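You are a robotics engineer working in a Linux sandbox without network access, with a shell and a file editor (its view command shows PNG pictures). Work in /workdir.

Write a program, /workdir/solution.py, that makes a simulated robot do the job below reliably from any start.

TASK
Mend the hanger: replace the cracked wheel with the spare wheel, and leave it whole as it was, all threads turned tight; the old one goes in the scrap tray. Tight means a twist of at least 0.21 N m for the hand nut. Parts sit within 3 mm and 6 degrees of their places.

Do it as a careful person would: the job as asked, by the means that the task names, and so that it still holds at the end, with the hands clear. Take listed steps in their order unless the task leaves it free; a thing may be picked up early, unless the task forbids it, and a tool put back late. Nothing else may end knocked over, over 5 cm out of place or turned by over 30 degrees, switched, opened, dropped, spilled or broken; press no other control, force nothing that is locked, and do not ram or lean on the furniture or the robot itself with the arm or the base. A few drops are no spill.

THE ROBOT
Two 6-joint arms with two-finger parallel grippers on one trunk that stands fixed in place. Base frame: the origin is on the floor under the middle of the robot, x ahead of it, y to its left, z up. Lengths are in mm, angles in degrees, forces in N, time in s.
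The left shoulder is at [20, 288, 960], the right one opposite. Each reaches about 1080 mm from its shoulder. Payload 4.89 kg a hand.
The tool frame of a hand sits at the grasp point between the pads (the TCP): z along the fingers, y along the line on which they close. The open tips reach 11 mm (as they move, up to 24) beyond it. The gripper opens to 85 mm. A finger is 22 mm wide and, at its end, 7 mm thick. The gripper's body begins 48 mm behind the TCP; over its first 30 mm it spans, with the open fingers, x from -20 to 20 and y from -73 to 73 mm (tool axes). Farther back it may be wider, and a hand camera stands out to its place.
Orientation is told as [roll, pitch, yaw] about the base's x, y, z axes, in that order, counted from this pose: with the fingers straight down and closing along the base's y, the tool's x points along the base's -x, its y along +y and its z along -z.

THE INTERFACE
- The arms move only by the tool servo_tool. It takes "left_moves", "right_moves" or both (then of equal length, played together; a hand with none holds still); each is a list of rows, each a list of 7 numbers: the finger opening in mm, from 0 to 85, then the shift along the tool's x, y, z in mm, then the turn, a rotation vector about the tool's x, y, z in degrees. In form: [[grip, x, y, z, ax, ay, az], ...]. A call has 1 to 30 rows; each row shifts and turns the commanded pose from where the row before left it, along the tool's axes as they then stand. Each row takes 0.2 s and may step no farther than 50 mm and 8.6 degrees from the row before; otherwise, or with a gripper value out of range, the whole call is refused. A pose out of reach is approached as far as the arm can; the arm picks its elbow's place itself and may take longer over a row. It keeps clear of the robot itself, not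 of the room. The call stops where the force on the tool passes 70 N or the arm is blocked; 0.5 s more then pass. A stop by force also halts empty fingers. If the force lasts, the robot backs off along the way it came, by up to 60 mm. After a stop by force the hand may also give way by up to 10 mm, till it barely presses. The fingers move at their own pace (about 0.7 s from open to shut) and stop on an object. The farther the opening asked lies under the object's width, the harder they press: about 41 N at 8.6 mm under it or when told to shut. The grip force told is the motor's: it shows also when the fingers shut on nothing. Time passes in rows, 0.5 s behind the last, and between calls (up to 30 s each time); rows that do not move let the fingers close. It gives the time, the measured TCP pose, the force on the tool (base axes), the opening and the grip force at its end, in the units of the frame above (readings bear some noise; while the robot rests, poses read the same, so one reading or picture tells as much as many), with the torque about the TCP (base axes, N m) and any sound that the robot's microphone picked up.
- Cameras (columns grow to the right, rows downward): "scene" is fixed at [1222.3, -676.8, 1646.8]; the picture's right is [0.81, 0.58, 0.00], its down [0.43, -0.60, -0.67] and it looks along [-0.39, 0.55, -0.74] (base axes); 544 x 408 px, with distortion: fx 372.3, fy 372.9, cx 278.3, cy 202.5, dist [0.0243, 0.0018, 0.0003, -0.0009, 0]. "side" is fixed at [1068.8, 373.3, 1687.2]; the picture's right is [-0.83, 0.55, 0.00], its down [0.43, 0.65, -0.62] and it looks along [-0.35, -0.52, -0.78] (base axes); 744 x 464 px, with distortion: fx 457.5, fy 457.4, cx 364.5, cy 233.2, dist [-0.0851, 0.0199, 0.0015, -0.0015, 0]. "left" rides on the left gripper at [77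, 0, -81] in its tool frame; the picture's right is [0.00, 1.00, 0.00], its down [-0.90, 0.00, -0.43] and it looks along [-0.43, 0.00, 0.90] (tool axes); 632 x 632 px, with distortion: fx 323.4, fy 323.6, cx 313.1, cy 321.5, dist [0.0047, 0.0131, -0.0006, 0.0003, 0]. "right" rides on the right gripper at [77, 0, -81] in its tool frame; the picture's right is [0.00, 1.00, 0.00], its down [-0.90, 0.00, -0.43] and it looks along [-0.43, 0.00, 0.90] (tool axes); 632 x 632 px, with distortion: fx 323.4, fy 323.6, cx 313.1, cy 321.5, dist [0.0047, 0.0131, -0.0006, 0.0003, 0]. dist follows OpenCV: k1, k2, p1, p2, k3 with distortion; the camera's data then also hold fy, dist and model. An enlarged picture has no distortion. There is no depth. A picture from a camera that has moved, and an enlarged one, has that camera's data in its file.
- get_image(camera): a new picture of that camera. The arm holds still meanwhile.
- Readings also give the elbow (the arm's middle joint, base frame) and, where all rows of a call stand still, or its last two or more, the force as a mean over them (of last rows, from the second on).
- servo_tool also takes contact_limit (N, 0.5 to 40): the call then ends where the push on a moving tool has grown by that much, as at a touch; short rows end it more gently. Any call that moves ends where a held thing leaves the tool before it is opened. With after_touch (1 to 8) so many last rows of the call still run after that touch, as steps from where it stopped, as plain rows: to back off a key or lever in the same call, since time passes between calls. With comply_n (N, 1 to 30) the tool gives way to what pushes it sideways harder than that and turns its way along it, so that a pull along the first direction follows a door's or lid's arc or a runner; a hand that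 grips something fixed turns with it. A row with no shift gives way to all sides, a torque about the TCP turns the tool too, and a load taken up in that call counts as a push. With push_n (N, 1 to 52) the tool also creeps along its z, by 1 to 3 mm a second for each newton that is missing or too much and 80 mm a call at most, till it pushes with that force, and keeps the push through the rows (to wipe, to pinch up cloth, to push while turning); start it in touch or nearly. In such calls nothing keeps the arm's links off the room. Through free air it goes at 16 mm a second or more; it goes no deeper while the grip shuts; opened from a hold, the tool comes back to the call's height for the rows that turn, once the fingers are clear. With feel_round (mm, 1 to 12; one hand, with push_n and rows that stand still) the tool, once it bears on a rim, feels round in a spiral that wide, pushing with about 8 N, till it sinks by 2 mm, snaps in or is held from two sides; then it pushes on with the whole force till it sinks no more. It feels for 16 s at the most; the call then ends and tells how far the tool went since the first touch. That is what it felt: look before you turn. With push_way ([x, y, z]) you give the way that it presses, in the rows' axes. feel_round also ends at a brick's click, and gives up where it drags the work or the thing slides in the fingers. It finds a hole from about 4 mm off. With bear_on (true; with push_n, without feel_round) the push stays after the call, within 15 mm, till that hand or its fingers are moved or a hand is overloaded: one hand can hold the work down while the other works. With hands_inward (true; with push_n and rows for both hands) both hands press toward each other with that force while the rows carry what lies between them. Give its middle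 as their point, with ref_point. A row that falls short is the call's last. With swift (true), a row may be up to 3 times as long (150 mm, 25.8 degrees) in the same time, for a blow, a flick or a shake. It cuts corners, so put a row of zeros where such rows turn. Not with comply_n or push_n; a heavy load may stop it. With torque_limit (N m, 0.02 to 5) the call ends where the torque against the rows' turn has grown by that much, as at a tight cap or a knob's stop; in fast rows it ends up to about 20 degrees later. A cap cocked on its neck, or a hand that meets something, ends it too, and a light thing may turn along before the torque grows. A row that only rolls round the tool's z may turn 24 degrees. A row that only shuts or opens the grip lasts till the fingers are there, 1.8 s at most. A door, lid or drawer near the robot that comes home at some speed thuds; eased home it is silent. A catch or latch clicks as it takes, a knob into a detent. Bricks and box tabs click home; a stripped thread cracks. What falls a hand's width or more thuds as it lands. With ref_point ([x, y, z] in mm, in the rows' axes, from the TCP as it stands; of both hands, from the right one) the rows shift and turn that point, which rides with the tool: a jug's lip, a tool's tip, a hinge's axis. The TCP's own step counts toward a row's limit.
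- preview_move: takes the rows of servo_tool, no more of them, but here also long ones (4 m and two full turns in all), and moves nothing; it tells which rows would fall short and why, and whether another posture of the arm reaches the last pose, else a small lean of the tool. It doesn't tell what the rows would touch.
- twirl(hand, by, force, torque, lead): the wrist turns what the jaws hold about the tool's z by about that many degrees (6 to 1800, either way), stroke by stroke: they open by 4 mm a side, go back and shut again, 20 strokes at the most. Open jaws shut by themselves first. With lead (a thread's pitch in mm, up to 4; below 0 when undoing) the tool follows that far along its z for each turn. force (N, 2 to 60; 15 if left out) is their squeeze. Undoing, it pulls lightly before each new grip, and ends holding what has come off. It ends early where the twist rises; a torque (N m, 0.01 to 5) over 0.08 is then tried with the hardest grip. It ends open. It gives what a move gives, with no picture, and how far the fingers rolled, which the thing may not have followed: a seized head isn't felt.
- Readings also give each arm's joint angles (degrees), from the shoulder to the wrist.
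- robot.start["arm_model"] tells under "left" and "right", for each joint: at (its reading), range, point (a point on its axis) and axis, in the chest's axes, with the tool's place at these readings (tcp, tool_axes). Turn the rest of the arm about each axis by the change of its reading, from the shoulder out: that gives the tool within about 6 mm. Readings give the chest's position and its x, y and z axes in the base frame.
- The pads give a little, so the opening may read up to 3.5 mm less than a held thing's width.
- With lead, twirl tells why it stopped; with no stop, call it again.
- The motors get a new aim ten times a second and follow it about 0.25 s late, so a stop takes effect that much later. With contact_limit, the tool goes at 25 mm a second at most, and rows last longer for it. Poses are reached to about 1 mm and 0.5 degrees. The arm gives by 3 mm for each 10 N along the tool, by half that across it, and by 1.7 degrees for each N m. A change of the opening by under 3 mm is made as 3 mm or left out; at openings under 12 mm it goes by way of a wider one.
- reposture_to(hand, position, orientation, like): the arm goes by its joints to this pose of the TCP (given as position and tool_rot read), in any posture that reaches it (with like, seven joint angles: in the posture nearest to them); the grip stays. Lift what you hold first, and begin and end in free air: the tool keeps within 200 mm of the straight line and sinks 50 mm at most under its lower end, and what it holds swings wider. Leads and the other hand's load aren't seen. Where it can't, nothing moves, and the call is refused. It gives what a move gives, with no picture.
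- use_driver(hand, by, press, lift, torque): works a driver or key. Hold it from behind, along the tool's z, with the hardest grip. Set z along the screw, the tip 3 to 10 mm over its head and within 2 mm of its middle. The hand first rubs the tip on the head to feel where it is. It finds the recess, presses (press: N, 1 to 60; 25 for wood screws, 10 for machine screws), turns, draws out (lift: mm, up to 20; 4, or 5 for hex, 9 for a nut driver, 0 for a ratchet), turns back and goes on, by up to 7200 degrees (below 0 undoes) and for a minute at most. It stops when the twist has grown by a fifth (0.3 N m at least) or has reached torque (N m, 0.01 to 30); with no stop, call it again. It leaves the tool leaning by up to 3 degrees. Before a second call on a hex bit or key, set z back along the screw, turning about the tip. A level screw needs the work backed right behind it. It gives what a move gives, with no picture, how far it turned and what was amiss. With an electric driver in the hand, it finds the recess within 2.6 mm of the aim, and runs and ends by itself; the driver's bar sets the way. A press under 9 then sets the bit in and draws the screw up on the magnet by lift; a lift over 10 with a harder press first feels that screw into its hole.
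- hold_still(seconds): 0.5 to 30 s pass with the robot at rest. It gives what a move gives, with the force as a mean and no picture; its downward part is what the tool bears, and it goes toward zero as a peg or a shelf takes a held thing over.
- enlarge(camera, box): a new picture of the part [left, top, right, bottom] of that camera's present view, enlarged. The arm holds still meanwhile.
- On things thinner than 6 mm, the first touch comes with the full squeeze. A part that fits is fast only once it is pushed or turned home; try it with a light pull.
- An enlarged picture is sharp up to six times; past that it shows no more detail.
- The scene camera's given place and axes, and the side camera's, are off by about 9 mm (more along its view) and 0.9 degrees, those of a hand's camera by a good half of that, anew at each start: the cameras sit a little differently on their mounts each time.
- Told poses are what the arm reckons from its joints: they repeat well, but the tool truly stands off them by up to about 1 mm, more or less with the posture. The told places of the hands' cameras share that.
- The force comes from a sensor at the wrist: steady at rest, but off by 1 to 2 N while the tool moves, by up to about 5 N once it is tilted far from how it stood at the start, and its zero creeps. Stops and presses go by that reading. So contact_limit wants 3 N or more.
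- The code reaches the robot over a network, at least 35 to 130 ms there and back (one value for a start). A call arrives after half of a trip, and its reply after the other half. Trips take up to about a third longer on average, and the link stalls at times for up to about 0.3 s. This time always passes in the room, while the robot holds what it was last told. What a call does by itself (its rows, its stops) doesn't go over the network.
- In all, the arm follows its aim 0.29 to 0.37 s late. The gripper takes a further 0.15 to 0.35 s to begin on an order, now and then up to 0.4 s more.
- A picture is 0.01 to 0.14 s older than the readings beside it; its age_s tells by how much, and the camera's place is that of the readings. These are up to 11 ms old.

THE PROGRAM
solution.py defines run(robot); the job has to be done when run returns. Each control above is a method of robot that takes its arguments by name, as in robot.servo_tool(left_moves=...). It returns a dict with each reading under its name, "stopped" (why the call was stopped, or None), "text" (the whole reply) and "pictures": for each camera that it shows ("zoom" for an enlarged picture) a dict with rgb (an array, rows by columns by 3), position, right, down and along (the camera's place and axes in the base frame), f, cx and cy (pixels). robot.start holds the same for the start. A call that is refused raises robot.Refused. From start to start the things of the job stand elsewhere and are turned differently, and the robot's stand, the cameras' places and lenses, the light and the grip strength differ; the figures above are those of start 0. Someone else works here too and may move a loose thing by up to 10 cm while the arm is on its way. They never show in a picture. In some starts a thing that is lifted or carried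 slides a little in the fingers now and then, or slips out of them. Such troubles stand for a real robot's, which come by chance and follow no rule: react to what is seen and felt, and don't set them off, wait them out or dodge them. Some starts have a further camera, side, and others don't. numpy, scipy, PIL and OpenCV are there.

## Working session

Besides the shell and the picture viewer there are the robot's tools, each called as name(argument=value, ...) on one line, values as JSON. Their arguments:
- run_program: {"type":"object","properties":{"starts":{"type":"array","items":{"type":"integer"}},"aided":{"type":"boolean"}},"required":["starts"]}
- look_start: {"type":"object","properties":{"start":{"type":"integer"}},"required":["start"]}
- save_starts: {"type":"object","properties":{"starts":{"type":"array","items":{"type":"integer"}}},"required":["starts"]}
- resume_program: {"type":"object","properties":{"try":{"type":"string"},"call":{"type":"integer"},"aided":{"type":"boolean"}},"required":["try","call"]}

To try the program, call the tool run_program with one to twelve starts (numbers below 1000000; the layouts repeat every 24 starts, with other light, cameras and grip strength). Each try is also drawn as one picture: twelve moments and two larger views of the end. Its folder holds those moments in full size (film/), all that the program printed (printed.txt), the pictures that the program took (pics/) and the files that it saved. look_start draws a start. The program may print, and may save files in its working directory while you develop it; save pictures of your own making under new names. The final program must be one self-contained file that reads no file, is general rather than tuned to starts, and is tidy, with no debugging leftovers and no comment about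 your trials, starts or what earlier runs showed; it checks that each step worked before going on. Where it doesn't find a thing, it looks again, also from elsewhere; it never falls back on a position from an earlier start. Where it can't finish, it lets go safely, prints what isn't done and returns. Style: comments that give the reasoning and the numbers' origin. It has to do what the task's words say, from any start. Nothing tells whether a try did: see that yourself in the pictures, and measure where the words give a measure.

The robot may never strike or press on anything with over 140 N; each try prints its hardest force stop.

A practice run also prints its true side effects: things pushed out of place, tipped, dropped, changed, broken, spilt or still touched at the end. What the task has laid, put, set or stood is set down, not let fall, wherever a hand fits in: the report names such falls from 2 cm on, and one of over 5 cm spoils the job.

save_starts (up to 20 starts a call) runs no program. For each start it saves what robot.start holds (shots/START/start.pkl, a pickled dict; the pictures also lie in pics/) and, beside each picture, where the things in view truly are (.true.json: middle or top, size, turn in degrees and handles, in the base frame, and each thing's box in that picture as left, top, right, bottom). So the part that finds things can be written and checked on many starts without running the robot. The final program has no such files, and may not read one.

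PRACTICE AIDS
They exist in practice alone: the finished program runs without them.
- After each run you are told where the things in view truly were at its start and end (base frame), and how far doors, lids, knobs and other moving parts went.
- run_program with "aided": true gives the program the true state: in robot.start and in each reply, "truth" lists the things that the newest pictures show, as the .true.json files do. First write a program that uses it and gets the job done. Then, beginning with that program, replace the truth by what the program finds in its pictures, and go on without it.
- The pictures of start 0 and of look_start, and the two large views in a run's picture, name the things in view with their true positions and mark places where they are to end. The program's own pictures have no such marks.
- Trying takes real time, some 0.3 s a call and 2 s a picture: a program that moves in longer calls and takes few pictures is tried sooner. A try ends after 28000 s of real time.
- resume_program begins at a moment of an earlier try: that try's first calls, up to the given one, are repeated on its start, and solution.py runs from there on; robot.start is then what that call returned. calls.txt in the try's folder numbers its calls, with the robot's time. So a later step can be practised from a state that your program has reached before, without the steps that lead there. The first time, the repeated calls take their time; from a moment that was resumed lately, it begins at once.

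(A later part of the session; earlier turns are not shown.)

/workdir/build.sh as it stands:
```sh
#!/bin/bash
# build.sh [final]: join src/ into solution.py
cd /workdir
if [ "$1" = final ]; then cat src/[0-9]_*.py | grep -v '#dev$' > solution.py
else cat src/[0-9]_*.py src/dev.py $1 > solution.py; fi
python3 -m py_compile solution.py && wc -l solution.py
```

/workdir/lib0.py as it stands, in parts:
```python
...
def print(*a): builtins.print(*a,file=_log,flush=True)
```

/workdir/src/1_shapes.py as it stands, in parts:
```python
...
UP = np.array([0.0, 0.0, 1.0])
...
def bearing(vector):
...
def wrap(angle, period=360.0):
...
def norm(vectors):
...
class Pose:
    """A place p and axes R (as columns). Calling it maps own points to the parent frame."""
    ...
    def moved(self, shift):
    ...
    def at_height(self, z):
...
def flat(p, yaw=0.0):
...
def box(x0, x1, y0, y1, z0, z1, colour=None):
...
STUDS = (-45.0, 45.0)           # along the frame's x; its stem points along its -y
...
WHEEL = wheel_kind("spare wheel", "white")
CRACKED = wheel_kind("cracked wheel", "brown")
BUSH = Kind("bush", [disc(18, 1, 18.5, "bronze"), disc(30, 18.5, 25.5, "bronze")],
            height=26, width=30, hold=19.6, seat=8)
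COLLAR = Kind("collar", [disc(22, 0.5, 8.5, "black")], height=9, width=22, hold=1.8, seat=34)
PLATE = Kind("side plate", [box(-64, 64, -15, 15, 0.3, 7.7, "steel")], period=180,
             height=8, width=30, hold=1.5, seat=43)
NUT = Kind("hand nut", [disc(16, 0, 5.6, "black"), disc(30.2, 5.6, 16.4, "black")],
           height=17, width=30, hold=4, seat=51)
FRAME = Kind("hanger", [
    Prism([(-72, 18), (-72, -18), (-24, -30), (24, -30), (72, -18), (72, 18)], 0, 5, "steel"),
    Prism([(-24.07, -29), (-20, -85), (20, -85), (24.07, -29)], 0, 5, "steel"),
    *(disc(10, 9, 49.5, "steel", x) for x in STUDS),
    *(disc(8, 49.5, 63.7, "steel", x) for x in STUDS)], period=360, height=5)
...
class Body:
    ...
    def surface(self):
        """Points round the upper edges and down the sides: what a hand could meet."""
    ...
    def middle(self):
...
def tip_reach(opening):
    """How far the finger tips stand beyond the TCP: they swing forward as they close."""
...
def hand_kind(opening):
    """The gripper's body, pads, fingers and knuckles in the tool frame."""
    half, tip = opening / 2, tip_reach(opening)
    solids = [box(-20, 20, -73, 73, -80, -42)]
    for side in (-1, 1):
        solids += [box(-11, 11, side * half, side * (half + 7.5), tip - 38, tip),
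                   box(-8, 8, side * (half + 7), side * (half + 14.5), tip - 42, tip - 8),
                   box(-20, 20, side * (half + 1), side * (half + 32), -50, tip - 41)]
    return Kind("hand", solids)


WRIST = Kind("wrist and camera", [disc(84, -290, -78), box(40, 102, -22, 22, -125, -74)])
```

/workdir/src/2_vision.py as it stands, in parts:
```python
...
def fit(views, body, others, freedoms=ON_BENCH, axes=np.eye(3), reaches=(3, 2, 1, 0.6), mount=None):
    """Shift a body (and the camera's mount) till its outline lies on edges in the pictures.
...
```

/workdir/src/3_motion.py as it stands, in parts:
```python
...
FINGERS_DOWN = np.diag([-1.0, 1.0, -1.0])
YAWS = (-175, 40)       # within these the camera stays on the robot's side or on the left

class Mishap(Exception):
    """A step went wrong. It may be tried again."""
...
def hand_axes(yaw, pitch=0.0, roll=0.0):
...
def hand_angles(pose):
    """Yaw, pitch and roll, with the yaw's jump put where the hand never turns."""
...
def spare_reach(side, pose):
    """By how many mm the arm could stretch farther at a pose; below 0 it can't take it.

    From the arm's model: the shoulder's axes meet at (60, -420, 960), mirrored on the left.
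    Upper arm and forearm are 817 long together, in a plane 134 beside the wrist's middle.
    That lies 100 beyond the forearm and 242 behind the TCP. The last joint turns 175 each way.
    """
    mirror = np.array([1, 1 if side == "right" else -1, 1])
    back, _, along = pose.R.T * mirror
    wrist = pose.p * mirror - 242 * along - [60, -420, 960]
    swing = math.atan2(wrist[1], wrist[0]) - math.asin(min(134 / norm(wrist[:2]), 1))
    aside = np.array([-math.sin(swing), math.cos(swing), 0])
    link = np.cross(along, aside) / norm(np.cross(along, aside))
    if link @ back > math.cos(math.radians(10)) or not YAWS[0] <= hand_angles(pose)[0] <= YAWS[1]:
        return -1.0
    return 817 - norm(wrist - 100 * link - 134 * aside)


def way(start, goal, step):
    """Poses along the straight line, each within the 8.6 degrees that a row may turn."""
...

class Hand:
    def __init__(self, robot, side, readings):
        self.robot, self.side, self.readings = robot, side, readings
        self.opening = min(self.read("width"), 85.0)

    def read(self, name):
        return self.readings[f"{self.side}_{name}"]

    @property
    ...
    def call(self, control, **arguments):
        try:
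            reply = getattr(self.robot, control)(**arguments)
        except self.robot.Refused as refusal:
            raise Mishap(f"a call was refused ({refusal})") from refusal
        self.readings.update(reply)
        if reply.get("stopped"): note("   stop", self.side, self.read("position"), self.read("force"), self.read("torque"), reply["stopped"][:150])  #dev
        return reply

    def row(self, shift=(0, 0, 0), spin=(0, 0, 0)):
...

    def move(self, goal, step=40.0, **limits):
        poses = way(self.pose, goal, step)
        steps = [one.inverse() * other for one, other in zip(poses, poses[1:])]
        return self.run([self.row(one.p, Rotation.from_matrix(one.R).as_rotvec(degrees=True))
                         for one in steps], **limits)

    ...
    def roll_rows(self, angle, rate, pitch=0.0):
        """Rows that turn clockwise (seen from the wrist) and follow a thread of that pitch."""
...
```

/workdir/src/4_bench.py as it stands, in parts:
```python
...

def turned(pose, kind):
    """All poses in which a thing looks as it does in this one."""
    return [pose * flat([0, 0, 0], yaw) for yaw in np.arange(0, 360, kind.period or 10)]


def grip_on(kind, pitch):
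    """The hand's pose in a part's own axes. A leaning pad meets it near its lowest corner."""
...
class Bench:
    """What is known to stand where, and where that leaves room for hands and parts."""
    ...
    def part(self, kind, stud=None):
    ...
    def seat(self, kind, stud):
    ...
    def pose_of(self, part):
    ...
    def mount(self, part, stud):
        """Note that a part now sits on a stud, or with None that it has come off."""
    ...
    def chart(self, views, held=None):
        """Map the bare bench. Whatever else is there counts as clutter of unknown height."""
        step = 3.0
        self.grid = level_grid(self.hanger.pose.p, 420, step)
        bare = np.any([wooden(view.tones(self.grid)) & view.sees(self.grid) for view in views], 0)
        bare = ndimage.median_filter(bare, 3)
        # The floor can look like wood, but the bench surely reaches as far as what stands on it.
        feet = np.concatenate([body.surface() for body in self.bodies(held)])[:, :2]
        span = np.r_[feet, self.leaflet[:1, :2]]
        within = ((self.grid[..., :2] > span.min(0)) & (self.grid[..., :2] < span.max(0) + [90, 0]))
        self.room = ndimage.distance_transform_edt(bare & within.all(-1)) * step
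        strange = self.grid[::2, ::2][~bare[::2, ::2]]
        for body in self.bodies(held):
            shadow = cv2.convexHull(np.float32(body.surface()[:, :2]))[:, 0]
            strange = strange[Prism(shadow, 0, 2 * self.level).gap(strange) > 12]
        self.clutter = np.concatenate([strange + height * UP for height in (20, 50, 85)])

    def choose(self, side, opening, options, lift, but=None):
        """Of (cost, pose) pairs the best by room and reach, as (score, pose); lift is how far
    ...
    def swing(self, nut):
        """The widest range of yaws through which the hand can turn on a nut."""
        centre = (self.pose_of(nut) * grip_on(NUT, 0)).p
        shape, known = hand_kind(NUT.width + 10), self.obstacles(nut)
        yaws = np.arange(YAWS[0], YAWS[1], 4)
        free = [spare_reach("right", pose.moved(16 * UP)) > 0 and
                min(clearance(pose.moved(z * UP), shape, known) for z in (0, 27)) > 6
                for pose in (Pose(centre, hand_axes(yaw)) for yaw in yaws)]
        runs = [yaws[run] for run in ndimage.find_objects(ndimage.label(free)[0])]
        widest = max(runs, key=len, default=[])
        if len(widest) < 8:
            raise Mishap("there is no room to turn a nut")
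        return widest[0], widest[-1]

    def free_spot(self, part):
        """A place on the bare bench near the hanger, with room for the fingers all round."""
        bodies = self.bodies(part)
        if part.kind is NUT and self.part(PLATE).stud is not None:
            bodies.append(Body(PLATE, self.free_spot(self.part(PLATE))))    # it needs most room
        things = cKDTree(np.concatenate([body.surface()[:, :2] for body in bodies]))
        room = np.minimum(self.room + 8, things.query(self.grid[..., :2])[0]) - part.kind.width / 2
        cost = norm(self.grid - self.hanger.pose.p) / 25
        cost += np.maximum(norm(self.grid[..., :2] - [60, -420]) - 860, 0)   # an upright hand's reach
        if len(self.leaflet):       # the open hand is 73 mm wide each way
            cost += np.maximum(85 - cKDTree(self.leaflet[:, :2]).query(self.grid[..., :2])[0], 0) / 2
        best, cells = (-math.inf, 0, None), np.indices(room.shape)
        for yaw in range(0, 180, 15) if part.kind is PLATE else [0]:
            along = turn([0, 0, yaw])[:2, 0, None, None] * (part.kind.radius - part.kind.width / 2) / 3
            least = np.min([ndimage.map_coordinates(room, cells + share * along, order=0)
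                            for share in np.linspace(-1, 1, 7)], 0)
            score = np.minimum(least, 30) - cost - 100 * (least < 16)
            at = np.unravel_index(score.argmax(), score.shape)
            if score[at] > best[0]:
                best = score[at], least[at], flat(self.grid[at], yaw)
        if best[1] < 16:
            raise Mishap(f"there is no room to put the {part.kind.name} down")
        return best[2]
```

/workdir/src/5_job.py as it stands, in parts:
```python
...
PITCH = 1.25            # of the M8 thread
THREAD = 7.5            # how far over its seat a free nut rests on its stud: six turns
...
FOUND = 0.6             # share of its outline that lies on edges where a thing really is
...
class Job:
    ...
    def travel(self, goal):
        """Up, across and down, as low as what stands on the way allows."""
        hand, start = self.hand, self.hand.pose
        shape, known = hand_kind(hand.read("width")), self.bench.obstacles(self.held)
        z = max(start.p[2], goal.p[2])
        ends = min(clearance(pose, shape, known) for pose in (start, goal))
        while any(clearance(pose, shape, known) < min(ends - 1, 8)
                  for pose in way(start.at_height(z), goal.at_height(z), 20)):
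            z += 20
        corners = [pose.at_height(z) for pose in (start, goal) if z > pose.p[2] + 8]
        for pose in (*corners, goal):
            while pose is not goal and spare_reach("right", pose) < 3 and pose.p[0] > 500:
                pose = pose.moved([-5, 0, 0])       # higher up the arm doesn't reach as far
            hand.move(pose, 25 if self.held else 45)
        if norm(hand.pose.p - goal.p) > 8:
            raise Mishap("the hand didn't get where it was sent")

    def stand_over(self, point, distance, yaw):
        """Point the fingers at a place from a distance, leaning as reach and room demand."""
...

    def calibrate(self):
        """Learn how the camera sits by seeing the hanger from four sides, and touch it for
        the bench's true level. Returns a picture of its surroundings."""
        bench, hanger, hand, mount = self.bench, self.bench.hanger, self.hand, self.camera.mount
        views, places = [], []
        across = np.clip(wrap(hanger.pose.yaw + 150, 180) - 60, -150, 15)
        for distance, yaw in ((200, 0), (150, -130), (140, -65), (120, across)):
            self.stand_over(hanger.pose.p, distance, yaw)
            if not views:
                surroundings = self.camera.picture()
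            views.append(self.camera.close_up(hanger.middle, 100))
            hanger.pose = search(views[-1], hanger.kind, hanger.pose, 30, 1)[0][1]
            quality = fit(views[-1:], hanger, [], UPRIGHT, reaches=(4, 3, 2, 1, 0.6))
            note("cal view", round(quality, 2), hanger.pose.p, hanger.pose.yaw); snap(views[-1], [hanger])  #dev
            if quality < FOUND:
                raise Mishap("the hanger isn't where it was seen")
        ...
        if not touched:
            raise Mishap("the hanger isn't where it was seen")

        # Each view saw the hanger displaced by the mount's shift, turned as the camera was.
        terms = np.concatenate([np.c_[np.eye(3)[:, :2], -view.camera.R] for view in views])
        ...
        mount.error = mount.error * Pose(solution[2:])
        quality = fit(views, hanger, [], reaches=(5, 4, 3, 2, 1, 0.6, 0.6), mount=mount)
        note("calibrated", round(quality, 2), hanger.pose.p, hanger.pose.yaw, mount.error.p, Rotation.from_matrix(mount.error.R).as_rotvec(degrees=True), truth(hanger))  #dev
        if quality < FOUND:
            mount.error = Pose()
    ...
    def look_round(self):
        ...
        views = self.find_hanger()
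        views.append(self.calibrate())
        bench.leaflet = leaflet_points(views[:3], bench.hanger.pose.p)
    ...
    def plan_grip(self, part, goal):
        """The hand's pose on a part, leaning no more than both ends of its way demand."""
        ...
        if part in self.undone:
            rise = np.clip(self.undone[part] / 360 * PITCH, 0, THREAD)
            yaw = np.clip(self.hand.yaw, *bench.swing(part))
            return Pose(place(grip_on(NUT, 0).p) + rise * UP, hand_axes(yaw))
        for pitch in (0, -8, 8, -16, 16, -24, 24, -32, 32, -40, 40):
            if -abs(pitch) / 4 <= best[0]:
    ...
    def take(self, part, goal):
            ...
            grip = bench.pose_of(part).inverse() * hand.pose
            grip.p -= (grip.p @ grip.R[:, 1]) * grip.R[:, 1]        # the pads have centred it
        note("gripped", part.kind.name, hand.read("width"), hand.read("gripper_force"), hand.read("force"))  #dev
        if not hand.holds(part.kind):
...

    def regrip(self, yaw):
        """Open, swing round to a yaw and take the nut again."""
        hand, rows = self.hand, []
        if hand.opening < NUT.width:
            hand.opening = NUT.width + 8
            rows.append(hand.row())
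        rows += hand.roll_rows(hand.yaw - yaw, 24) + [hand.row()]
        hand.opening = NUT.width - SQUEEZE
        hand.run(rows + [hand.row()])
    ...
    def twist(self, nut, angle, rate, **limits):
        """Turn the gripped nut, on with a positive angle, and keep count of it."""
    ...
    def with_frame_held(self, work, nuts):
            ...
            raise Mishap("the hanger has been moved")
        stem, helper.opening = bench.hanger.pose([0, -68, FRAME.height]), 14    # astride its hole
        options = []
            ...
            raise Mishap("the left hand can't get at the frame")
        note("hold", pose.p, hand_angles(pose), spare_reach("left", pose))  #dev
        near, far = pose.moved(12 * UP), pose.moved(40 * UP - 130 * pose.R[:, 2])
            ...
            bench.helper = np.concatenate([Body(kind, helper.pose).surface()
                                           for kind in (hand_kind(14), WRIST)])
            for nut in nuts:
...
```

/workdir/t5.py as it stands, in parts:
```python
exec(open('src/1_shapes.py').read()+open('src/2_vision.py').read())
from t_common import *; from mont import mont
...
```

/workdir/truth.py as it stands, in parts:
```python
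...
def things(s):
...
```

View /tmp/a.png

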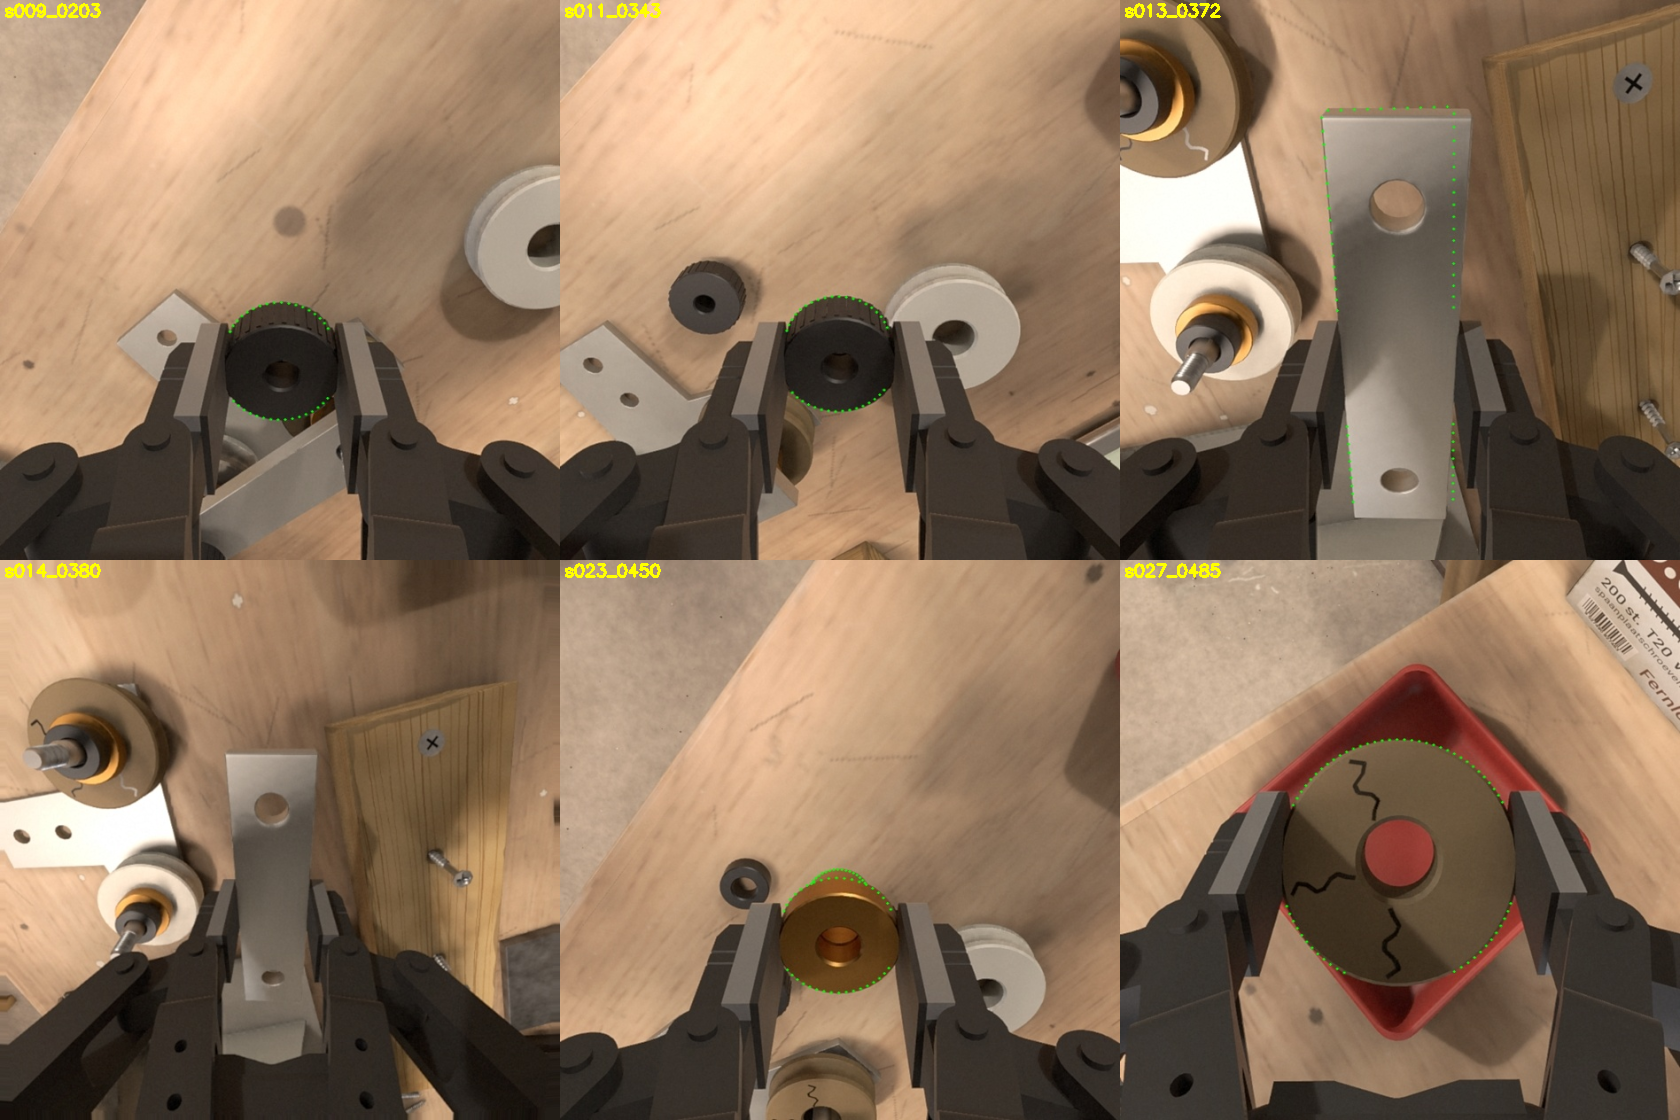

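```bash
cd /workdir && grep twist runs/013_start1/log.txt | tail -16 | cut -c1-120; grep -e calibr runs/013_start{1,6}/log.txt; python3 - <<'E'
import re
def sub(f,a,b):
    s=open(f).read(); assert a in s,(f,a); open(f,'w').write(s.replace(a,b,1))
M,B,J='src/3_motion.py','src/4_bench.py','src/5_job.py'
sub(M,'''        if reply.get("stopped"): note(''','''        odd = [l for l in reply["text"].split("\\n") if not l.startswith(("t:", "left_", "right_", "chest", "stopped", "picture", "right joints allow", "left joints allow", "truth"))]  #dev
        if odd and control == "servo_tool": note("   text", odd)  #dev
        if reply.get("stopped"): note(''')
sub(M,'''    def move(self, goal, step=40.0, **limits):
        poses = way(self.pose, goal, step)
        steps''','''    def move(self, goal, step=40.0, **limits):
        return self.follow(way(self.pose, goal, step), **limits)

    def follow(self, poses, **limits):
        steps''')
sub(M,'''    wrist = pose.p * mirror - 242 * along - [60, -420, 960]''','''    wrist = pose.p * mirror - 242 * along - SHOULDER''')
sub(M,'''    From the arm's model: the shoulder's axes meet at (60, -420, 960), mirrored on the left.
    Upper arm and forearm are 817 long together, in a plane 134 beside the wrist's middle.
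    That lies 100 beyond the forearm and 242 behind the TCP. The last joint turns 175 each way.''','''    From the arm's model: upper arm and forearm are 817 long together, in a plane 134 beside
    the wrist's middle. That lies 100 beyond the forearm and 242 behind the TCP. The last
    joint turns 175 degrees each way.''')
sub(M,'''YAWS = (''','''SHOULDER = np.array([60.0, -420.0, 960.0])      # where the right arm's first axes meet
YAWS = (''')
sub(M,'''class Hand:''','''def drawn_in(pose):
    """The pose, pulled toward the right shoulder as far as the arm's length demands."""
    inward = (SHOULDER - pose.p) * [1, 1, 0]
    nearer = (pose.moved(inward * pull / norm(inward)) for pull in range(0, 200, 3))
    return next((one for one in nearer if spare_reach("right", one) > 4), pose)


class Hand:''')
sub(J,'''        corners = [pose.at_height(z) for pose in (start, goal) if z > pose.p[2] + 8]
        for pose in (*corners, goal):
            while pose is not goal and spare_reach("right", pose) < 3 and pose.p[0] > 500:
                pose = pose.moved([-5, 0, 0])       # higher up the arm doesn't reach as far
            hand.move(pose, 25 if self.held else 45)
''','''        corners = [drawn_in(pose.at_height(z)) for pose in (start, goal) if z > pose.p[2] + 8]
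        for pose in (*corners, goal):
            first, *between, last = way(hand.pose, pose, 25 if self.held else 38)
            hand.follow([first, *map(drawn_in, between), last])
''')
sub(J,'''    def calibrate(self):''','''    def calibrate(self, overviews):''')
sub(J,'''        for distance, yaw in ((200, 0), (150, -130), (140, -65), (120, across)):
            self.stand_over(hanger.pose.p, distance, yaw)''','''        # Turning the hand shows the camera's shift; only stepping aside shows its twist.
        for aside, distance, yaw in (((-25, 45, 0), 200, 0), ((-45, 0, 0), 150, -130),
                                     ((10, 35, 0), 140, -65), ((0, 0, 0), 120, across)):
            self.stand_over(hanger.pose.p + aside, distance, yaw)''')
sub(J,'''        quality = fit(views, hanger, [], reaches=(5, 4, 3, 2, 1, 0.6, 0.6), mount=mount)
''','''        quality = fit(views, hanger, [], reaches=(5, 4, 3, 2, 1, 0.6), mount=mount)
        note("close only", hanger.pose.yaw)  #dev
        agreeing = [view for view in overviews if fit([view], Body(hanger.kind, hanger.pose), []) > FOUND]
        fit(views + agreeing, hanger, [], mount=mount)
''')
sub(J,"views.append(self.calibrate())","views.append(self.calibrate(views))")
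sub(J,'''            grip.p -= (grip.p @ grip.R[:, 1]) * grip.R[:, 1]        # the pads have centred it
''','''            yaw, pitch, _ = hand_angles(grip)       # the pads have squared and centred it
            grip.R = hand_axes(yaw - wrap(yaw, part.kind.period or 1e-3), pitch)
            grip.p -= (grip.p @ grip.R[:, 1]) * grip.R[:, 1]
''')
sub(J,'''            rise = np.clip(self.undone[part] / 360 * PITCH, 0, THREAD)
            yaw = np.clip(self.hand.yaw, *bench.swing(part))
            return Pose(place(grip_on(NUT, 0).p) + rise * UP, hand_axes(yaw))
''','''            return Pose(self.on_nut(part), hand_axes(np.clip(self.hand.yaw, *bench.swing(part))))
''')
sub(J,'''    def regrip(self, yaw):
        """Open, swing round to a yaw and take the nut again."""
        hand, rows = self.hand, []
        if hand.opening < NUT.width:
            hand.opening = NUT.width + 8
            rows.append(hand.row())
        rows += hand.roll_rows(hand.yaw - yaw, 24) + [hand.row()]
''','''    def on_nut(self, nut):
        """Where the TCP belongs to grip a nut that is on its stud."""
        rise = np.clip(self.undone[nut] / 360 * PITCH, 0, THREAD)
        return self.bench.pose_of(nut)(grip_on(NUT, 0).p) + rise * UP

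    def regrip(self, nut, yaw):
        """Open, swing round to a yaw and take the nut again."""
        hand, rows = self.hand, []
        if hand.opening < NUT.width:
            hand.opening = NUT.width + 8
            rows.append(hand.row())
        rows += hand.roll_rows(hand.yaw - yaw, 24)
        rows.append(hand.row([0, 0, hand.pose.p[2] - self.on_nut(nut)[2]]))
''')
s=open(J).read(); s=re.sub(r'self\.regrip\((?!nut)','self.regrip(nut, ',s); open(J,'w').write(s)
a=s.index("        stem, helper.opening ="); b=s.index('        note("hold"')
s=s[:a]+"        pose, helper.opening = bench.stem_hold(), ASTRIDE\n"+s[b:].replace("hand_kind(14)","hand_kind(ASTRIDE)"); open(J,'w').write(s)
sub(B,'''    def free_spot(''','''    def stem_hold(self):
        """The left hand's pose on the frame's stem: leaning back toward its own shoulder, so
        that both arms have room."""
        stem, options = self.hanger.pose([0, -70, FRAME.height]), []
        ahead = bearing(stem - SHOULDER * [1, -1, 1])
        for extra in range(-20, 31, 5):
            for pitch in (-30, -35):
                axes = hand_axes(ahead + extra, pitch)
                cost = abs(extra) / 15 + abs(wrap(ahead + extra - self.hanger.pose.yaw - 90)) / 10
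                options.append((cost + pitch / 10, Pose(stem - axes @ [11, 0, tip_reach(ASTRIDE)], axes)))
        pose = self.choose("left", ASTRIDE, options, 15)[1]
        if pose is None:
            raise Mishap("the left hand can't get at the frame")
        return pose

    def free_spot(''')
sub(B,'''

def turned(''','''ASTRIDE = 14.0          # this far open, the left fingers stand beside the stem's 9 mm hole


def turned(''')
sub(B,'''        cost += np.maximum(norm(self.grid[..., :2] - [60, -420]) - 860, 0)   # an upright hand's reach
        if len(self.leaflet):       # the open hand is 73 mm wide each way
            cost += np.maximum(85 - cKDTree(self.leaflet[:, :2]).query(self.grid[..., :2])[0], 0) / 2
''','''        cost += np.maximum(norm((self.grid - SHOULDER)[..., :2]) - 860, 0)  # an upright hand's reach
        tall = cKDTree(np.r_[self.leaflet, self.clutter][:, :2])        # the hand spans 73 each way
        cost += np.maximum(80 - tall.query(self.grid[..., :2], distance_upper_bound=80)[0], 0) / 4
''')
sub(B,'''        strange = self.grid[::2, ::2][~bare[::2, ::2]]
''','''        strange = self.grid[::2, ::2][(~bare & within[..., 0])[::2, ::2]]
''')
E
cat > t7.py <<'E'
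# planners on the true layouts
import os,sys,time
exec(''.join(open('src/'+f).read() for f in sorted(os.listdir('src')) if f[0].isdigit()))
from truth import things
note=lambda *a:None
for s in map(int,sys.argv[1:]) if sys.argv[1:] else range(24):
    T={t['name']:t for t in things(s) if 'centre' in t}
    b=Bench(); b.level=860.; F=T['hanger frame']
    b.hanger.pose=flat(flat([*F['centre'][:2],860],F['yaw'])([0,33.5,0]),F['yaw'])
    P=lambda n:flat([*T[n]['centre'][:2],860],T[n]['yaw'])
    if 'scrap tray' in T: b.tray.pose=P('scrap tray')
    else: t=[t for t in things(s) if t['name']=='scrap tray'][0]; b.tray.pose=flat([*t['top'][:2],860],t['yaw'])
    sp=Body(WHEEL,P('spare wheel')); b.parts.append(sp)
    if 'door hanger leaflet' in T: b.leaflet=P('door hanger leaflet')([[a,-96+u*.454,u*.891] for a in range(-210,211,20) for u in range(0,301,10)])
    nuts=[b.part(NUT,x) for x in STUDS]
    def sw():
        o=[]
        for n in nuts:
            try:o.append('%d..%d'%b.swing(n))
            except Mishap:o.append('NONE')
        return o
    free=sw(); h=b.stem_hold()
    b.helper=np.concatenate([Body(k,h).surface() for k in (hand_kind(ASTRIDE),WRIST)]); held=sw(); b.helper=np.empty((0,3))
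    j=Job.__new__(Job); j.bench=b; j.undone={}; out=[]
    for p in (*nuts,b.part(PLATE)): b.mount(p,None); p.pose=None
    for p,g in ((b.part(COLLAR,-45),None),(b.part(BUSH,-45),None),(b.part(CRACKED),b.tray.pose*Pose([0,0,4])),(sp,b.seat(WHEEL,-45))):
        note=lambda *a:out.append('%.0f:%d/%d'%(a[2],*np.round(a[3][:2])))
        try: j.plan_grip(p,g or b.pose_of(p))
        except Mishap: out.append('NONE')
        b.mount(p,None); p.pose=None
    print(s,free,'left',hand_angles(h)[:2].round(),int(spare_reach('left',h)),held,*out)
E
python3 t7.py
```

```text
255.1    twist 731 [786.5, -120.4, 941.7] [-0.1, 0.4, -0.4] [-0.05, -0.01, -0.08] 30.0
260.7    twist 843 [786.4, -120.3, 942.6] [-0.4, 0.8, 0.1] [-0.11, -0.04, -0.05] 30.0
265.9    twist 955 [786.3, -120.2, 942.9] [-0.1, -0.2, 0.2] [0.02, -0.01, -0.08] 30.0
271.3    twist 1067 [786.4, -120.2, 943.3] [-0.2, 0.3, 0.3] [-0.05, -0.06, -0.07] 30.0
276.9    twist 1179 [786.1, -120.2, 943.8] [-1.1, 0.2, 0.3] [-0.05, -0.09, -0.07] 30.0
282.4    twist 1292 [786.5, -120.4, 944.4] [-0.3, 0.7, 0.6] [-0.09, -0.1, -0.07] 30.0
287.9    twist 1403 [786.4, -120.3, 944.7] [-0.1, 0.6, 0.3] [-0.06, 0.02, -0.07] 30.0
293.3    twist 1515 [786.1, -119.9, 945.8] [-0.6, -0.5, 0.5] [0.06, -0.01, -0.06] 30.0
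298.7    twist 1627 [786.3, -120.2, 946.0] [-0.1, 0.2, 0.2] [-0.01, -0.04, -0.07] 30.0
304.4    twist 1739 [786.3, -120.2, 946.3] [-0.8, 0.2, -0.3] [-0.04, -0.04, -0.05] 30.0
310.0    twist 1850 [786.4, -120.2, 947.0] [-0.4, 0.1, 0.0] [0.02, -0.06, -0.07] 30.0
315.6    twist 1962 [786.4, -120.0, 947.3] [0.5, 0.3, 0.2] [-0.03, 0.07, -0.06] 30.0
321.0    twist 2074 [786.5, -120.0, 947.7] [-0.5, 0.5, 0.2] [-0.07, -0.05, -0.07] 30.0
326.6    twist 2187 [786.3, -120.1, 948.6] [-0.5, 0.2, 0.1] [-0.02, -0.06, -0.05] 30.0
332.0    twist 2298 [786.2, -119.8, 949.1] [-0.2, 0.0, 0.0] [-0.04, -0.01, -0.04] 30.0
337.5    twist 2410 [786.5, -119.9, 949.3] [-0.8, -0.4, 0.1] [0.06, -0.05, -0.05] 29.5
runs/013_start1/log.txt:41.3 calibrated 0.86 [792.1, -75.6, 860.6] -100.67 [3.9, 1.8, -3.2] [0.4, -0.3, 1.7] ('TRUE', [792.1, -76.2], -99.0)
runs/013_start6/log.txt:39.5 calibrated 0.82 [837.0, -230.8, 861.2] -89.63 [1.5, -4.4, 3.5] [-0.1, -0.3, -0.1] ('TRUE', [837.5, -230.4], -89.0)
0 ['-151..37', '-159..37'] left [ -7. -35.] 156 ['-151..37', '-159..37'] -1:-51/0 -0:-51/0 -9:-61/24 -3:-51/0
1 ['-151..37', '-155..-47'] left [-11. -35.] 214 ['-151..37', '-155..-47'] -1:-49/0 -0:-49/0 -13:-59/32 -4:-12/-8
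2 ['-155..37', '-159..37'] left [-13. -35.] 205 ['-155..-11', '-159..37'] -1:-52/0 -0:-52/0 -5:-52/0 -3:-47/0
3 ['-151..37', '-155..37'] left [ -5. -35.] 188 ['-151..37', '-155..37'] -1:-55/0 -0:-55/0 -11:-55/24 -3:-54/0
4 ['-155..37', '-159..37'] left [ -9. -35.] 147 ['-155..-3', '-159..37'] -1:-51/0 -0:-51/0 -9:-51/24 -3:-49/0
5 ['-155..37', '-163..37'] left [-16. -35.] 189 ['-155..-87', '-163..37'] -1:-47/0 -0:-47/0 -4:-47/0 -3:-47/0
6 ['-159..37', '-167..37'] left [-13. -35.] 67 ['-159..-11', '-167..37'] -1:-49/0 -0:-49/0 -4:-49/0 -4:-23/-8
7 ['-163..37', '-171..37'] left [-14. -35.] 38 ['-163..-7', '-171..37'] -1:-54/0 -0:-54/0 -7:-54/8 -3:-50/0
8 ['-151..37', '-155..37'] left [-11. -35.] 212 ['-151..-83', '-155..37'] -1:-52/0 -0:-52/0 -6:-52/8 -3:-54/0
9 ['-147..37', '-151..37'] left [-10. -35.] 272 ['-147..-3', '-151..37'] -1:-50/0 0:-50/0 -6:-50/-8 -3:-49/0
10 ['-155..37', '-163..37'] left [-18. -35.] 133 ['-155..37', '-163..37'] -1:-48/0 -0:-48/0 -7:-58/16 -5:4/-16
11 ['-151..37', '-159..37'] left [ -5. -35.] 122 ['-151..-3', '-159..37'] -3:-42/-8 -3:-32/-8 -10:-52/-24 -4:-33/-8
12 ['-159..37', '-167..25'] left [-13. -35.] 90 ['-159..-127', '-167..25'] -1:-54/0 -0:-54/0 -6:-54/16 -3:-55/0
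13 ['-151..37', '-155..37'] left [ -6. -35.] 180 ['-151..-7', '-155..37'] -1:-55/0 -0:-55/0 -7:-55/16 -3:-51/0
14 ['-163..37', '-167..37'] left [-21. -35.] 56 ['-163..37', '-167..37'] -1:-51/0 -0:-51/0 -8:-51/-16 -3:-53/0
15 ['-163..37', '-171..37'] left [-16. -35.] 70 ['-163..-11', '-171..37'] -1:-46/0 -0:-46/0 -7:-46/8 -3:-54/0
16 ['-151..37', '-155..37'] left [ -5. -35.] 147 ['-151..-3', '-155..37'] -3:-43/-8 -2:-43/-8 -14:-73/32 -4:-46/-8
17 ['-155..37', '-163..37'] left [ -9. -35.] 75 ['-155..-123', '-163..37'] -1:-54/0 -0:-54/0 -8:-54/16 -3:-54/0
18 ['-151..37', '-159..37'] left [-12. -35.] 229 ['-151..-11', '-159..37'] -1:-53/0 -0:-53/0 -4:-53/0 -3:-46/0
19 ['-155..37', '-159..37'] left [-11. -35.] 156 ['-155..37', '-159..37'] -1:-51/0 -0:-51/0 -7:-61/16 -3:-50/0
20 ['-159..37', '-167..37'] left [-15. -35.] 145 ['-159..-15', '-167..37'] -1:-47/0 -0:-47/0 -7:-47/16 -3:-47/0
21 ['-159..37', '-163..37'] left [-35. -35.] 201 ['-159..37', '-163..37'] -1:-45/0 -0:-45/0 -4:-45/0 -3:-54/0
22 ['-151..37', '-159..37'] left [-12. -35.] 236 ['-151..-11', '-159..37'] -1:-53/0 -0:-53/0 -7:-53/8 -3:-50/0
23 ['-155..37', '-163..33'] left [-10. -35.] 79 ['-155..-83', '-163..33'] -1:-51/0 -0:-51/0 -4:-51/0 -6:33/-16
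```

```bash
cd /workdir && cat > ed.py <<'E'
S,V,M,B,J=['/workdir/src/'+f+'.py' for f in ('1_shapes','2_vision','3_motion','4_bench','5_job')]
def sub(f,a,b):
    s=open(f).read(); assert s.count(a)>=1,(f,a); open(f,'w').write(s.replace(a,b,1))
def between(f,a,b,new):
    s=open(f).read(); i=s.index(a); j=s.index(b,i) if b else len(s); open(f,'w').write(s[:i]+new+s[j:])
E
python3 - <<'E'
from ed import *
sub(S,'''    solids = [box(-20, 20, -73, 73, -80, -42)]
''','''    solids = [box(-20, 20, -span, span, back, front) for span, back, front in
              ((63 + 0.12 * opening, -80, -56), (52 + 0.25 * opening, -56, -42))]
''')
sub(B,"for z in (0, 27)) > 6","for z in (0, 27)) > 5")
between(B,"        for extra in range(-20, 31, 5):","        pose = self.choose(\"left\"",'''        studs = cKDTree([self.seat(NUT, x).p[:2] for x in STUDS])
        for extra in range(-20, 31, 5):
            for pitch in (-30, -35):
                axes = hand_axes(ahead + extra, pitch)
                pose = Pose(stem - axes @ [11, 0, tip_reach(ASTRIDE)], axes)
                apart = studs.query(pose([[-20, -65, -70], [-20, 65, -70]])[:, :2])[0].min()
                options.append((abs(extra) / 10 - min(apart, 85) / 2, pose))
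''')
E
python3 t7.py 1 5 8 11 12 17 21 23 && ./build.sh
```

```text
1 ['-151..37', '-155..37'] left [-21. -35.] 223 ['-151..-15', '-155..37'] -1:-49/0 -0:-49/0 -13:-59/32 -4:-12/-8
5 ['-155..37', '-163..37'] left [-16. -35.] 189 ['-155..-11', '-163..37'] -1:-47/0 -0:-47/0 -4:-47/0 -3:-47/0
8 ['-151..37', '-155..37'] left [-11. -35.] 212 ['-151..-7', '-155..37'] -1:-52/0 -0:-52/0 -6:-52/8 -3:-54/0
11 ['-151..37', '-159..37'] left [ -5. -35.] 122 ['-151..1', '-159..37'] -3:-42/-8 -3:-32/-8 -10:-52/-24 -4:-33/-8
12 ['-159..37', '-167..25'] left [-13. -35.] 90 ['-159..-7', '-167..25'] -1:-54/0 -0:-54/0 -6:-54/16 -3:-55/0
17 ['-155..37', '-163..37'] left [ -9. -35.] 75 ['-155..-3', '-163..37'] -1:-54/0 -0:-54/0 -8:-54/16 -3:-54/0
21 ['-159..37', '-163..37'] left [-45. -35.] 204 ['-159..-43', '-163..37'] -1:-45/0 -0:-45/0 -4:-45/0 -3:-54/0
23 ['-155..37', '-163..33'] left [-10. -35.] 79 ['-155..-3', '-163..33'] -1:-51/0 -0:-51/0 -4:-51/0 -6:33/-16
1426 solution.py
```

run_program(starts=[1,6,11], aided=true)

```text
start 1: the program ran to its end; ended at 517 s after 282 calls; force stops 0; side effects: stray screw was pushed out of place; picture: runs/014_start1/film.png
truly, at the start (base frame, mm): hanger frame middle [759.0, -71.0, 892.0], turned -99.0 degrees; spare wheel middle [812.0, 77.0, 869.0], turned 158.0 degrees; bronze bush middle [799.0, -32.0, 881.0], turned -99.0 degrees; wheel middle [785.0, -120.0, 877.0], turned -99.0 degrees; bronze bush middle [785.0, -120.0, 881.0], turned -99.0 degrees; black collar middle [785.0, -120.0, 899.0], turned -99.0 degrees; side plate middle [792.0, -76.0, 907.0], turned -99.0 degrees; hand nut middle [799.0, -32.0, 920.0], turned -99.0 degrees; hand nut middle [785.0, -120.0, 920.0], turned -99.0 degrees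; cracked wheel middle [799.0, -32.0, 877.0], turned -99.0 degrees; scrap tray top [788.0, 268.0, 864.0], turned -82.0 degrees; door hanger leaflet middle [759.0, -404.0, 993.0], turned -91.0 degrees; scrap tray middle [788.0, 268.0, 874.0], turned -82.0 degrees
truly, at the end (base frame, mm): hanger frame middle [759.0, -71.0, 892.0], turned -98.0 degrees; spare wheel middle [812.0, 77.0, 869.0], turned 158.0 degrees; bronze bush middle [799.0, -32.0, 881.0], turned -98.0 degrees; black collar middle [725.0, 92.0, 872.0], turned -109.0 degrees; wheel middle [786.0, -121.0, 877.0], turned -98.0 degrees; bronze bush middle [786.0, -121.0, 881.0], turned -98.0 degrees; black collar middle [786.0, -121.0, 899.0], turned -98.0 degrees; side plate middle [727.0, 50.0, 864.0], turned -105.0 degrees; hand nut middle [708.0, -130.0, 868.0], turned 152.0 degrees; hand nut middle [858.0, -138.0, 868.0], turned 148.0 degrees; cracked wheel middle [799.0, -32.0, 877.0], turned -98.0 degrees; scrap tray top [788.0, 268.0, 864.0], turned -82.0 degrees; scrap tray middle [788.0, 268.0, 874.0], turned -82.0 degrees; kitchen scale tare button middle [929.0, 45.0, 879.0], slid to -0.0 (shut 0.0, open 2.0)
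truly, parts that move: driver chuck turns from 0 (shut) to 360 (open) degrees: 0 at the start, 0 to 0.7 on the way, 0.7 at the end; right started screw slides from 0 (shut) to 22 (open) mm: 0 at the start, 0 to 0 on the way, 0 at the end; left started screw slides from 0 (shut) to 22 (open) mm: 0 at the start, 0 to 0 on the way, 0 at the end; middle started screw slides from 0 (shut) to 22 (open) mm: 0 at the start, 0 to 0 on the way, 0 at the end; kitchen scale tare button slides from 0 (shut) to 2 (open) mm: -0 at the start, -0 to -0 on the way, -0 at the end; left workbench drawer slides from 0 (shut) to 515 (open) mm: 0 at the start, 0 to 0 on the way, 0 at the end
Not done: couldn't take off the collar, since the collar is nowhere to be seen.

start 6: the program ran to its end; ended at 898 s after 523 calls; force stops 0; side effects: none; picture: runs/014_start6/film.png
truly, at the start (base frame, mm): hanger frame middle [804.0, -231.0, 892.0], turned -89.0 degrees; spare wheel middle [930.0, -185.0, 869.0], turned -103.0 degrees; bronze bush middle [837.0, -186.0, 881.0], turned -89.0 degrees; black collar middle [837.0, -186.0, 899.0], turned -89.0 degrees; wheel middle [838.0, -276.0, 877.0], turned -89.0 degrees; bronze bush middle [838.0, -276.0, 881.0], turned -89.0 degrees; black collar middle [838.0, -276.0, 899.0], turned -89.0 degrees; side plate middle [837.0, -231.0, 907.0], turned -89.0 degrees; hand nut middle [837.0, -186.0, 920.0], turned -89.0 degrees; hand nut middle [838.0, -276.0, 920.0], turned -89.0 degrees; cracked wheel middle [837.0, -186.0, 877.0], turned -89.0 degrees; scrap tray top [811.0, -57.0, 864.0], turned -39.0 degrees; door hanger leaflet middle [823.0, -627.0, 993.0], turned -88.0 degrees
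truly, at the end (base frame, mm): hanger frame middle [801.0, -234.0, 892.0], turned -85.0 degrees; spare wheel middle [831.0, -186.0, 877.0], turned -140.0 degrees; bronze bush middle [831.0, -186.0, 881.0], turned -81.0 degrees; black collar middle [831.0, -186.0, 899.0], turned -83.0 degrees; wheel middle [838.0, -276.0, 877.0], turned -85.0 degrees; bronze bush middle [838.0, -276.0, 881.0], turned -85.0 degrees; side plate middle [834.0, -230.0, 907.0], turned -85.0 degrees; hand nut middle [831.0, -186.0, 927.0], turned 70.0 degrees; hand nut middle [838.0, -276.0, 920.0], turned -14.0 degrees; cracked wheel middle [811.0, -58.0, 873.0], turned -38.0 degrees; scrap tray top [811.0, -57.0, 864.0], turned -39.0 degrees; left started screw middle [995.0, -270.0, 917.0], slid to 0.0 (shut 0.0, open 22.0); middle started screw middle [995.0, -340.0, 917.0], slid to 0.0 (shut 0.0, open 22.0); scrap tray middle [811.0, -57.0, 874.0], turned -39.0 degrees; kitchen scale tare button middle [979.0, -105.0, 879.0], slid to -0.0 (shut 0.0, open 2.0); right started screw middle [995.0, -410.0, 917.0], slid to 0.0 (shut 0.0, open 22.0)
truly, parts that move: left started screw slides from 0 (shut) to 22 (open) mm: 0 at the start, 0 to 0 on the way, 0 at the end; middle started screw slides from 0 (shut) to 22 (open) mm: 0 at the start, 0 to 0 on the way, 0 at the end; kitchen scale tare button slides from 0 (shut) to 2 (open) mm: -0 at the start, -0 to -0 on the way, -0 at the end; right started screw slides from 0 (shut) to 22 (open) mm: 0 at the start, 0 to 0 on the way, 0 at the end; left workbench drawer slides from 0 (shut) to 515 (open) mm: 0 at the start, 0 to 0 on the way, 0 at the end; driver chuck turns from 0 (shut) to 360 (open) degrees: 0 at the start, 0 to 0 on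 the way, 0 at the end
Not done: couldn't run the nut down, since the hand nut doesn't stay in one place.

start 11: the program ran to its end; ended at 322 s after 156 calls; force stops 0; side effects: hanger nut b is still touched; picture: runs/014_start11/film.png
truly, at the start (base frame, mm): hanger frame middle [838.0, -98.0, 892.0], turned -82.0 degrees; spare wheel middle [765.0, 111.0, 869.0], turned -93.0 degrees; bronze bush middle [864.0, -48.0, 881.0], turned -82.0 degrees; black collar middle [864.0, -48.0, 899.0], turned -82.0 degrees; wheel middle [877.0, -137.0, 877.0], turned -82.0 degrees; bronze bush middle [877.0, -137.0, 881.0], turned -82.0 degrees; black collar middle [877.0, -137.0, 899.0], turned -82.0 degrees; side plate middle [871.0, -93.0, 907.0], turned -82.0 degrees; hand nut middle [864.0, -48.0, 920.0], turned -82.0 degrees; hand nut middle [877.0, -137.0, 920.0], turned -82.0 degrees; cracked wheel middle [864.0, -48.0, 877.0], turned -82.0 degrees; scrap tray top [888.0, 112.0, 864.0], turned -100.0 degrees; scrap tray middle [888.0, 112.0, 874.0], turned -100.0 degrees; door hanger leaflet middle [873.0, -436.0, 993.0], turned -93.0 degrees
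truly, at the end (base frame, mm): hanger frame middle [838.0, -98.0, 892.0], turned -81.0 degrees; spare wheel middle [765.0, 111.0, 869.0], turned -93.0 degrees; bronze bush middle [865.0, -48.0, 881.0], turned -81.0 degrees; black collar middle [865.0, -48.0, 899.0], turned -81.0 degrees; wheel middle [878.0, -137.0, 877.0], turned -81.0 degrees; bronze bush middle [878.0, -137.0, 881.0], turned -81.0 degrees; black collar middle [878.0, -137.0, 899.0], turned -81.0 degrees; side plate middle [871.0, -93.0, 907.0], turned -81.0 degrees; hand nut middle [775.0, -168.0, 868.0], turned 175.0 degrees; hand nut middle [878.0, -138.0, 947.0], turned 172.0 degrees; cracked wheel middle [865.0, -48.0, 877.0], turned -81.0 degrees; scrap tray top [888.0, 112.0, 864.0], turned -100.0 degrees; left started screw middle [1045.0, -170.0, 917.0], slid to 0.0 (shut 0.0, open 22.0); middle started screw middle [1045.0, -240.0, 917.0], slid to 0.0 (shut 0.0, open 22.0); kitchen scale tare button middle [1029.0, -5.0, 879.0], slid to -0.0 (shut 0.0, open 2.0); right started screw middle [1045.0, -310.0, 917.0], slid to 0.0 (shut 0.0, open 22.0)
truly, parts that move: left started screw slides from 0 (shut) to 22 (open) mm: 0 at the start, 0 to 0 on the way, 0 at the end; kitchen scale tare button slides from 0 (shut) to 2 (open) mm: -0 at the start, -0 to -0 on the way, -0 at the end; middle started screw slides from 0 (shut) to 22 (open) mm: 0 at the start, 0 to 0 on the way, 0 at the end; right started screw slides from 0 (shut) to 22 (open) mm: 0 at the start, 0 to 0 on the way, 0 at the end; left workbench drawer slides from 0 (shut) to 515 (open) mm: 0 at the start, 0 to 0 on the way, 0 at the end
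Not done: couldn't take off the hand nut, since the hand can't get to where the hand nut goes.
```

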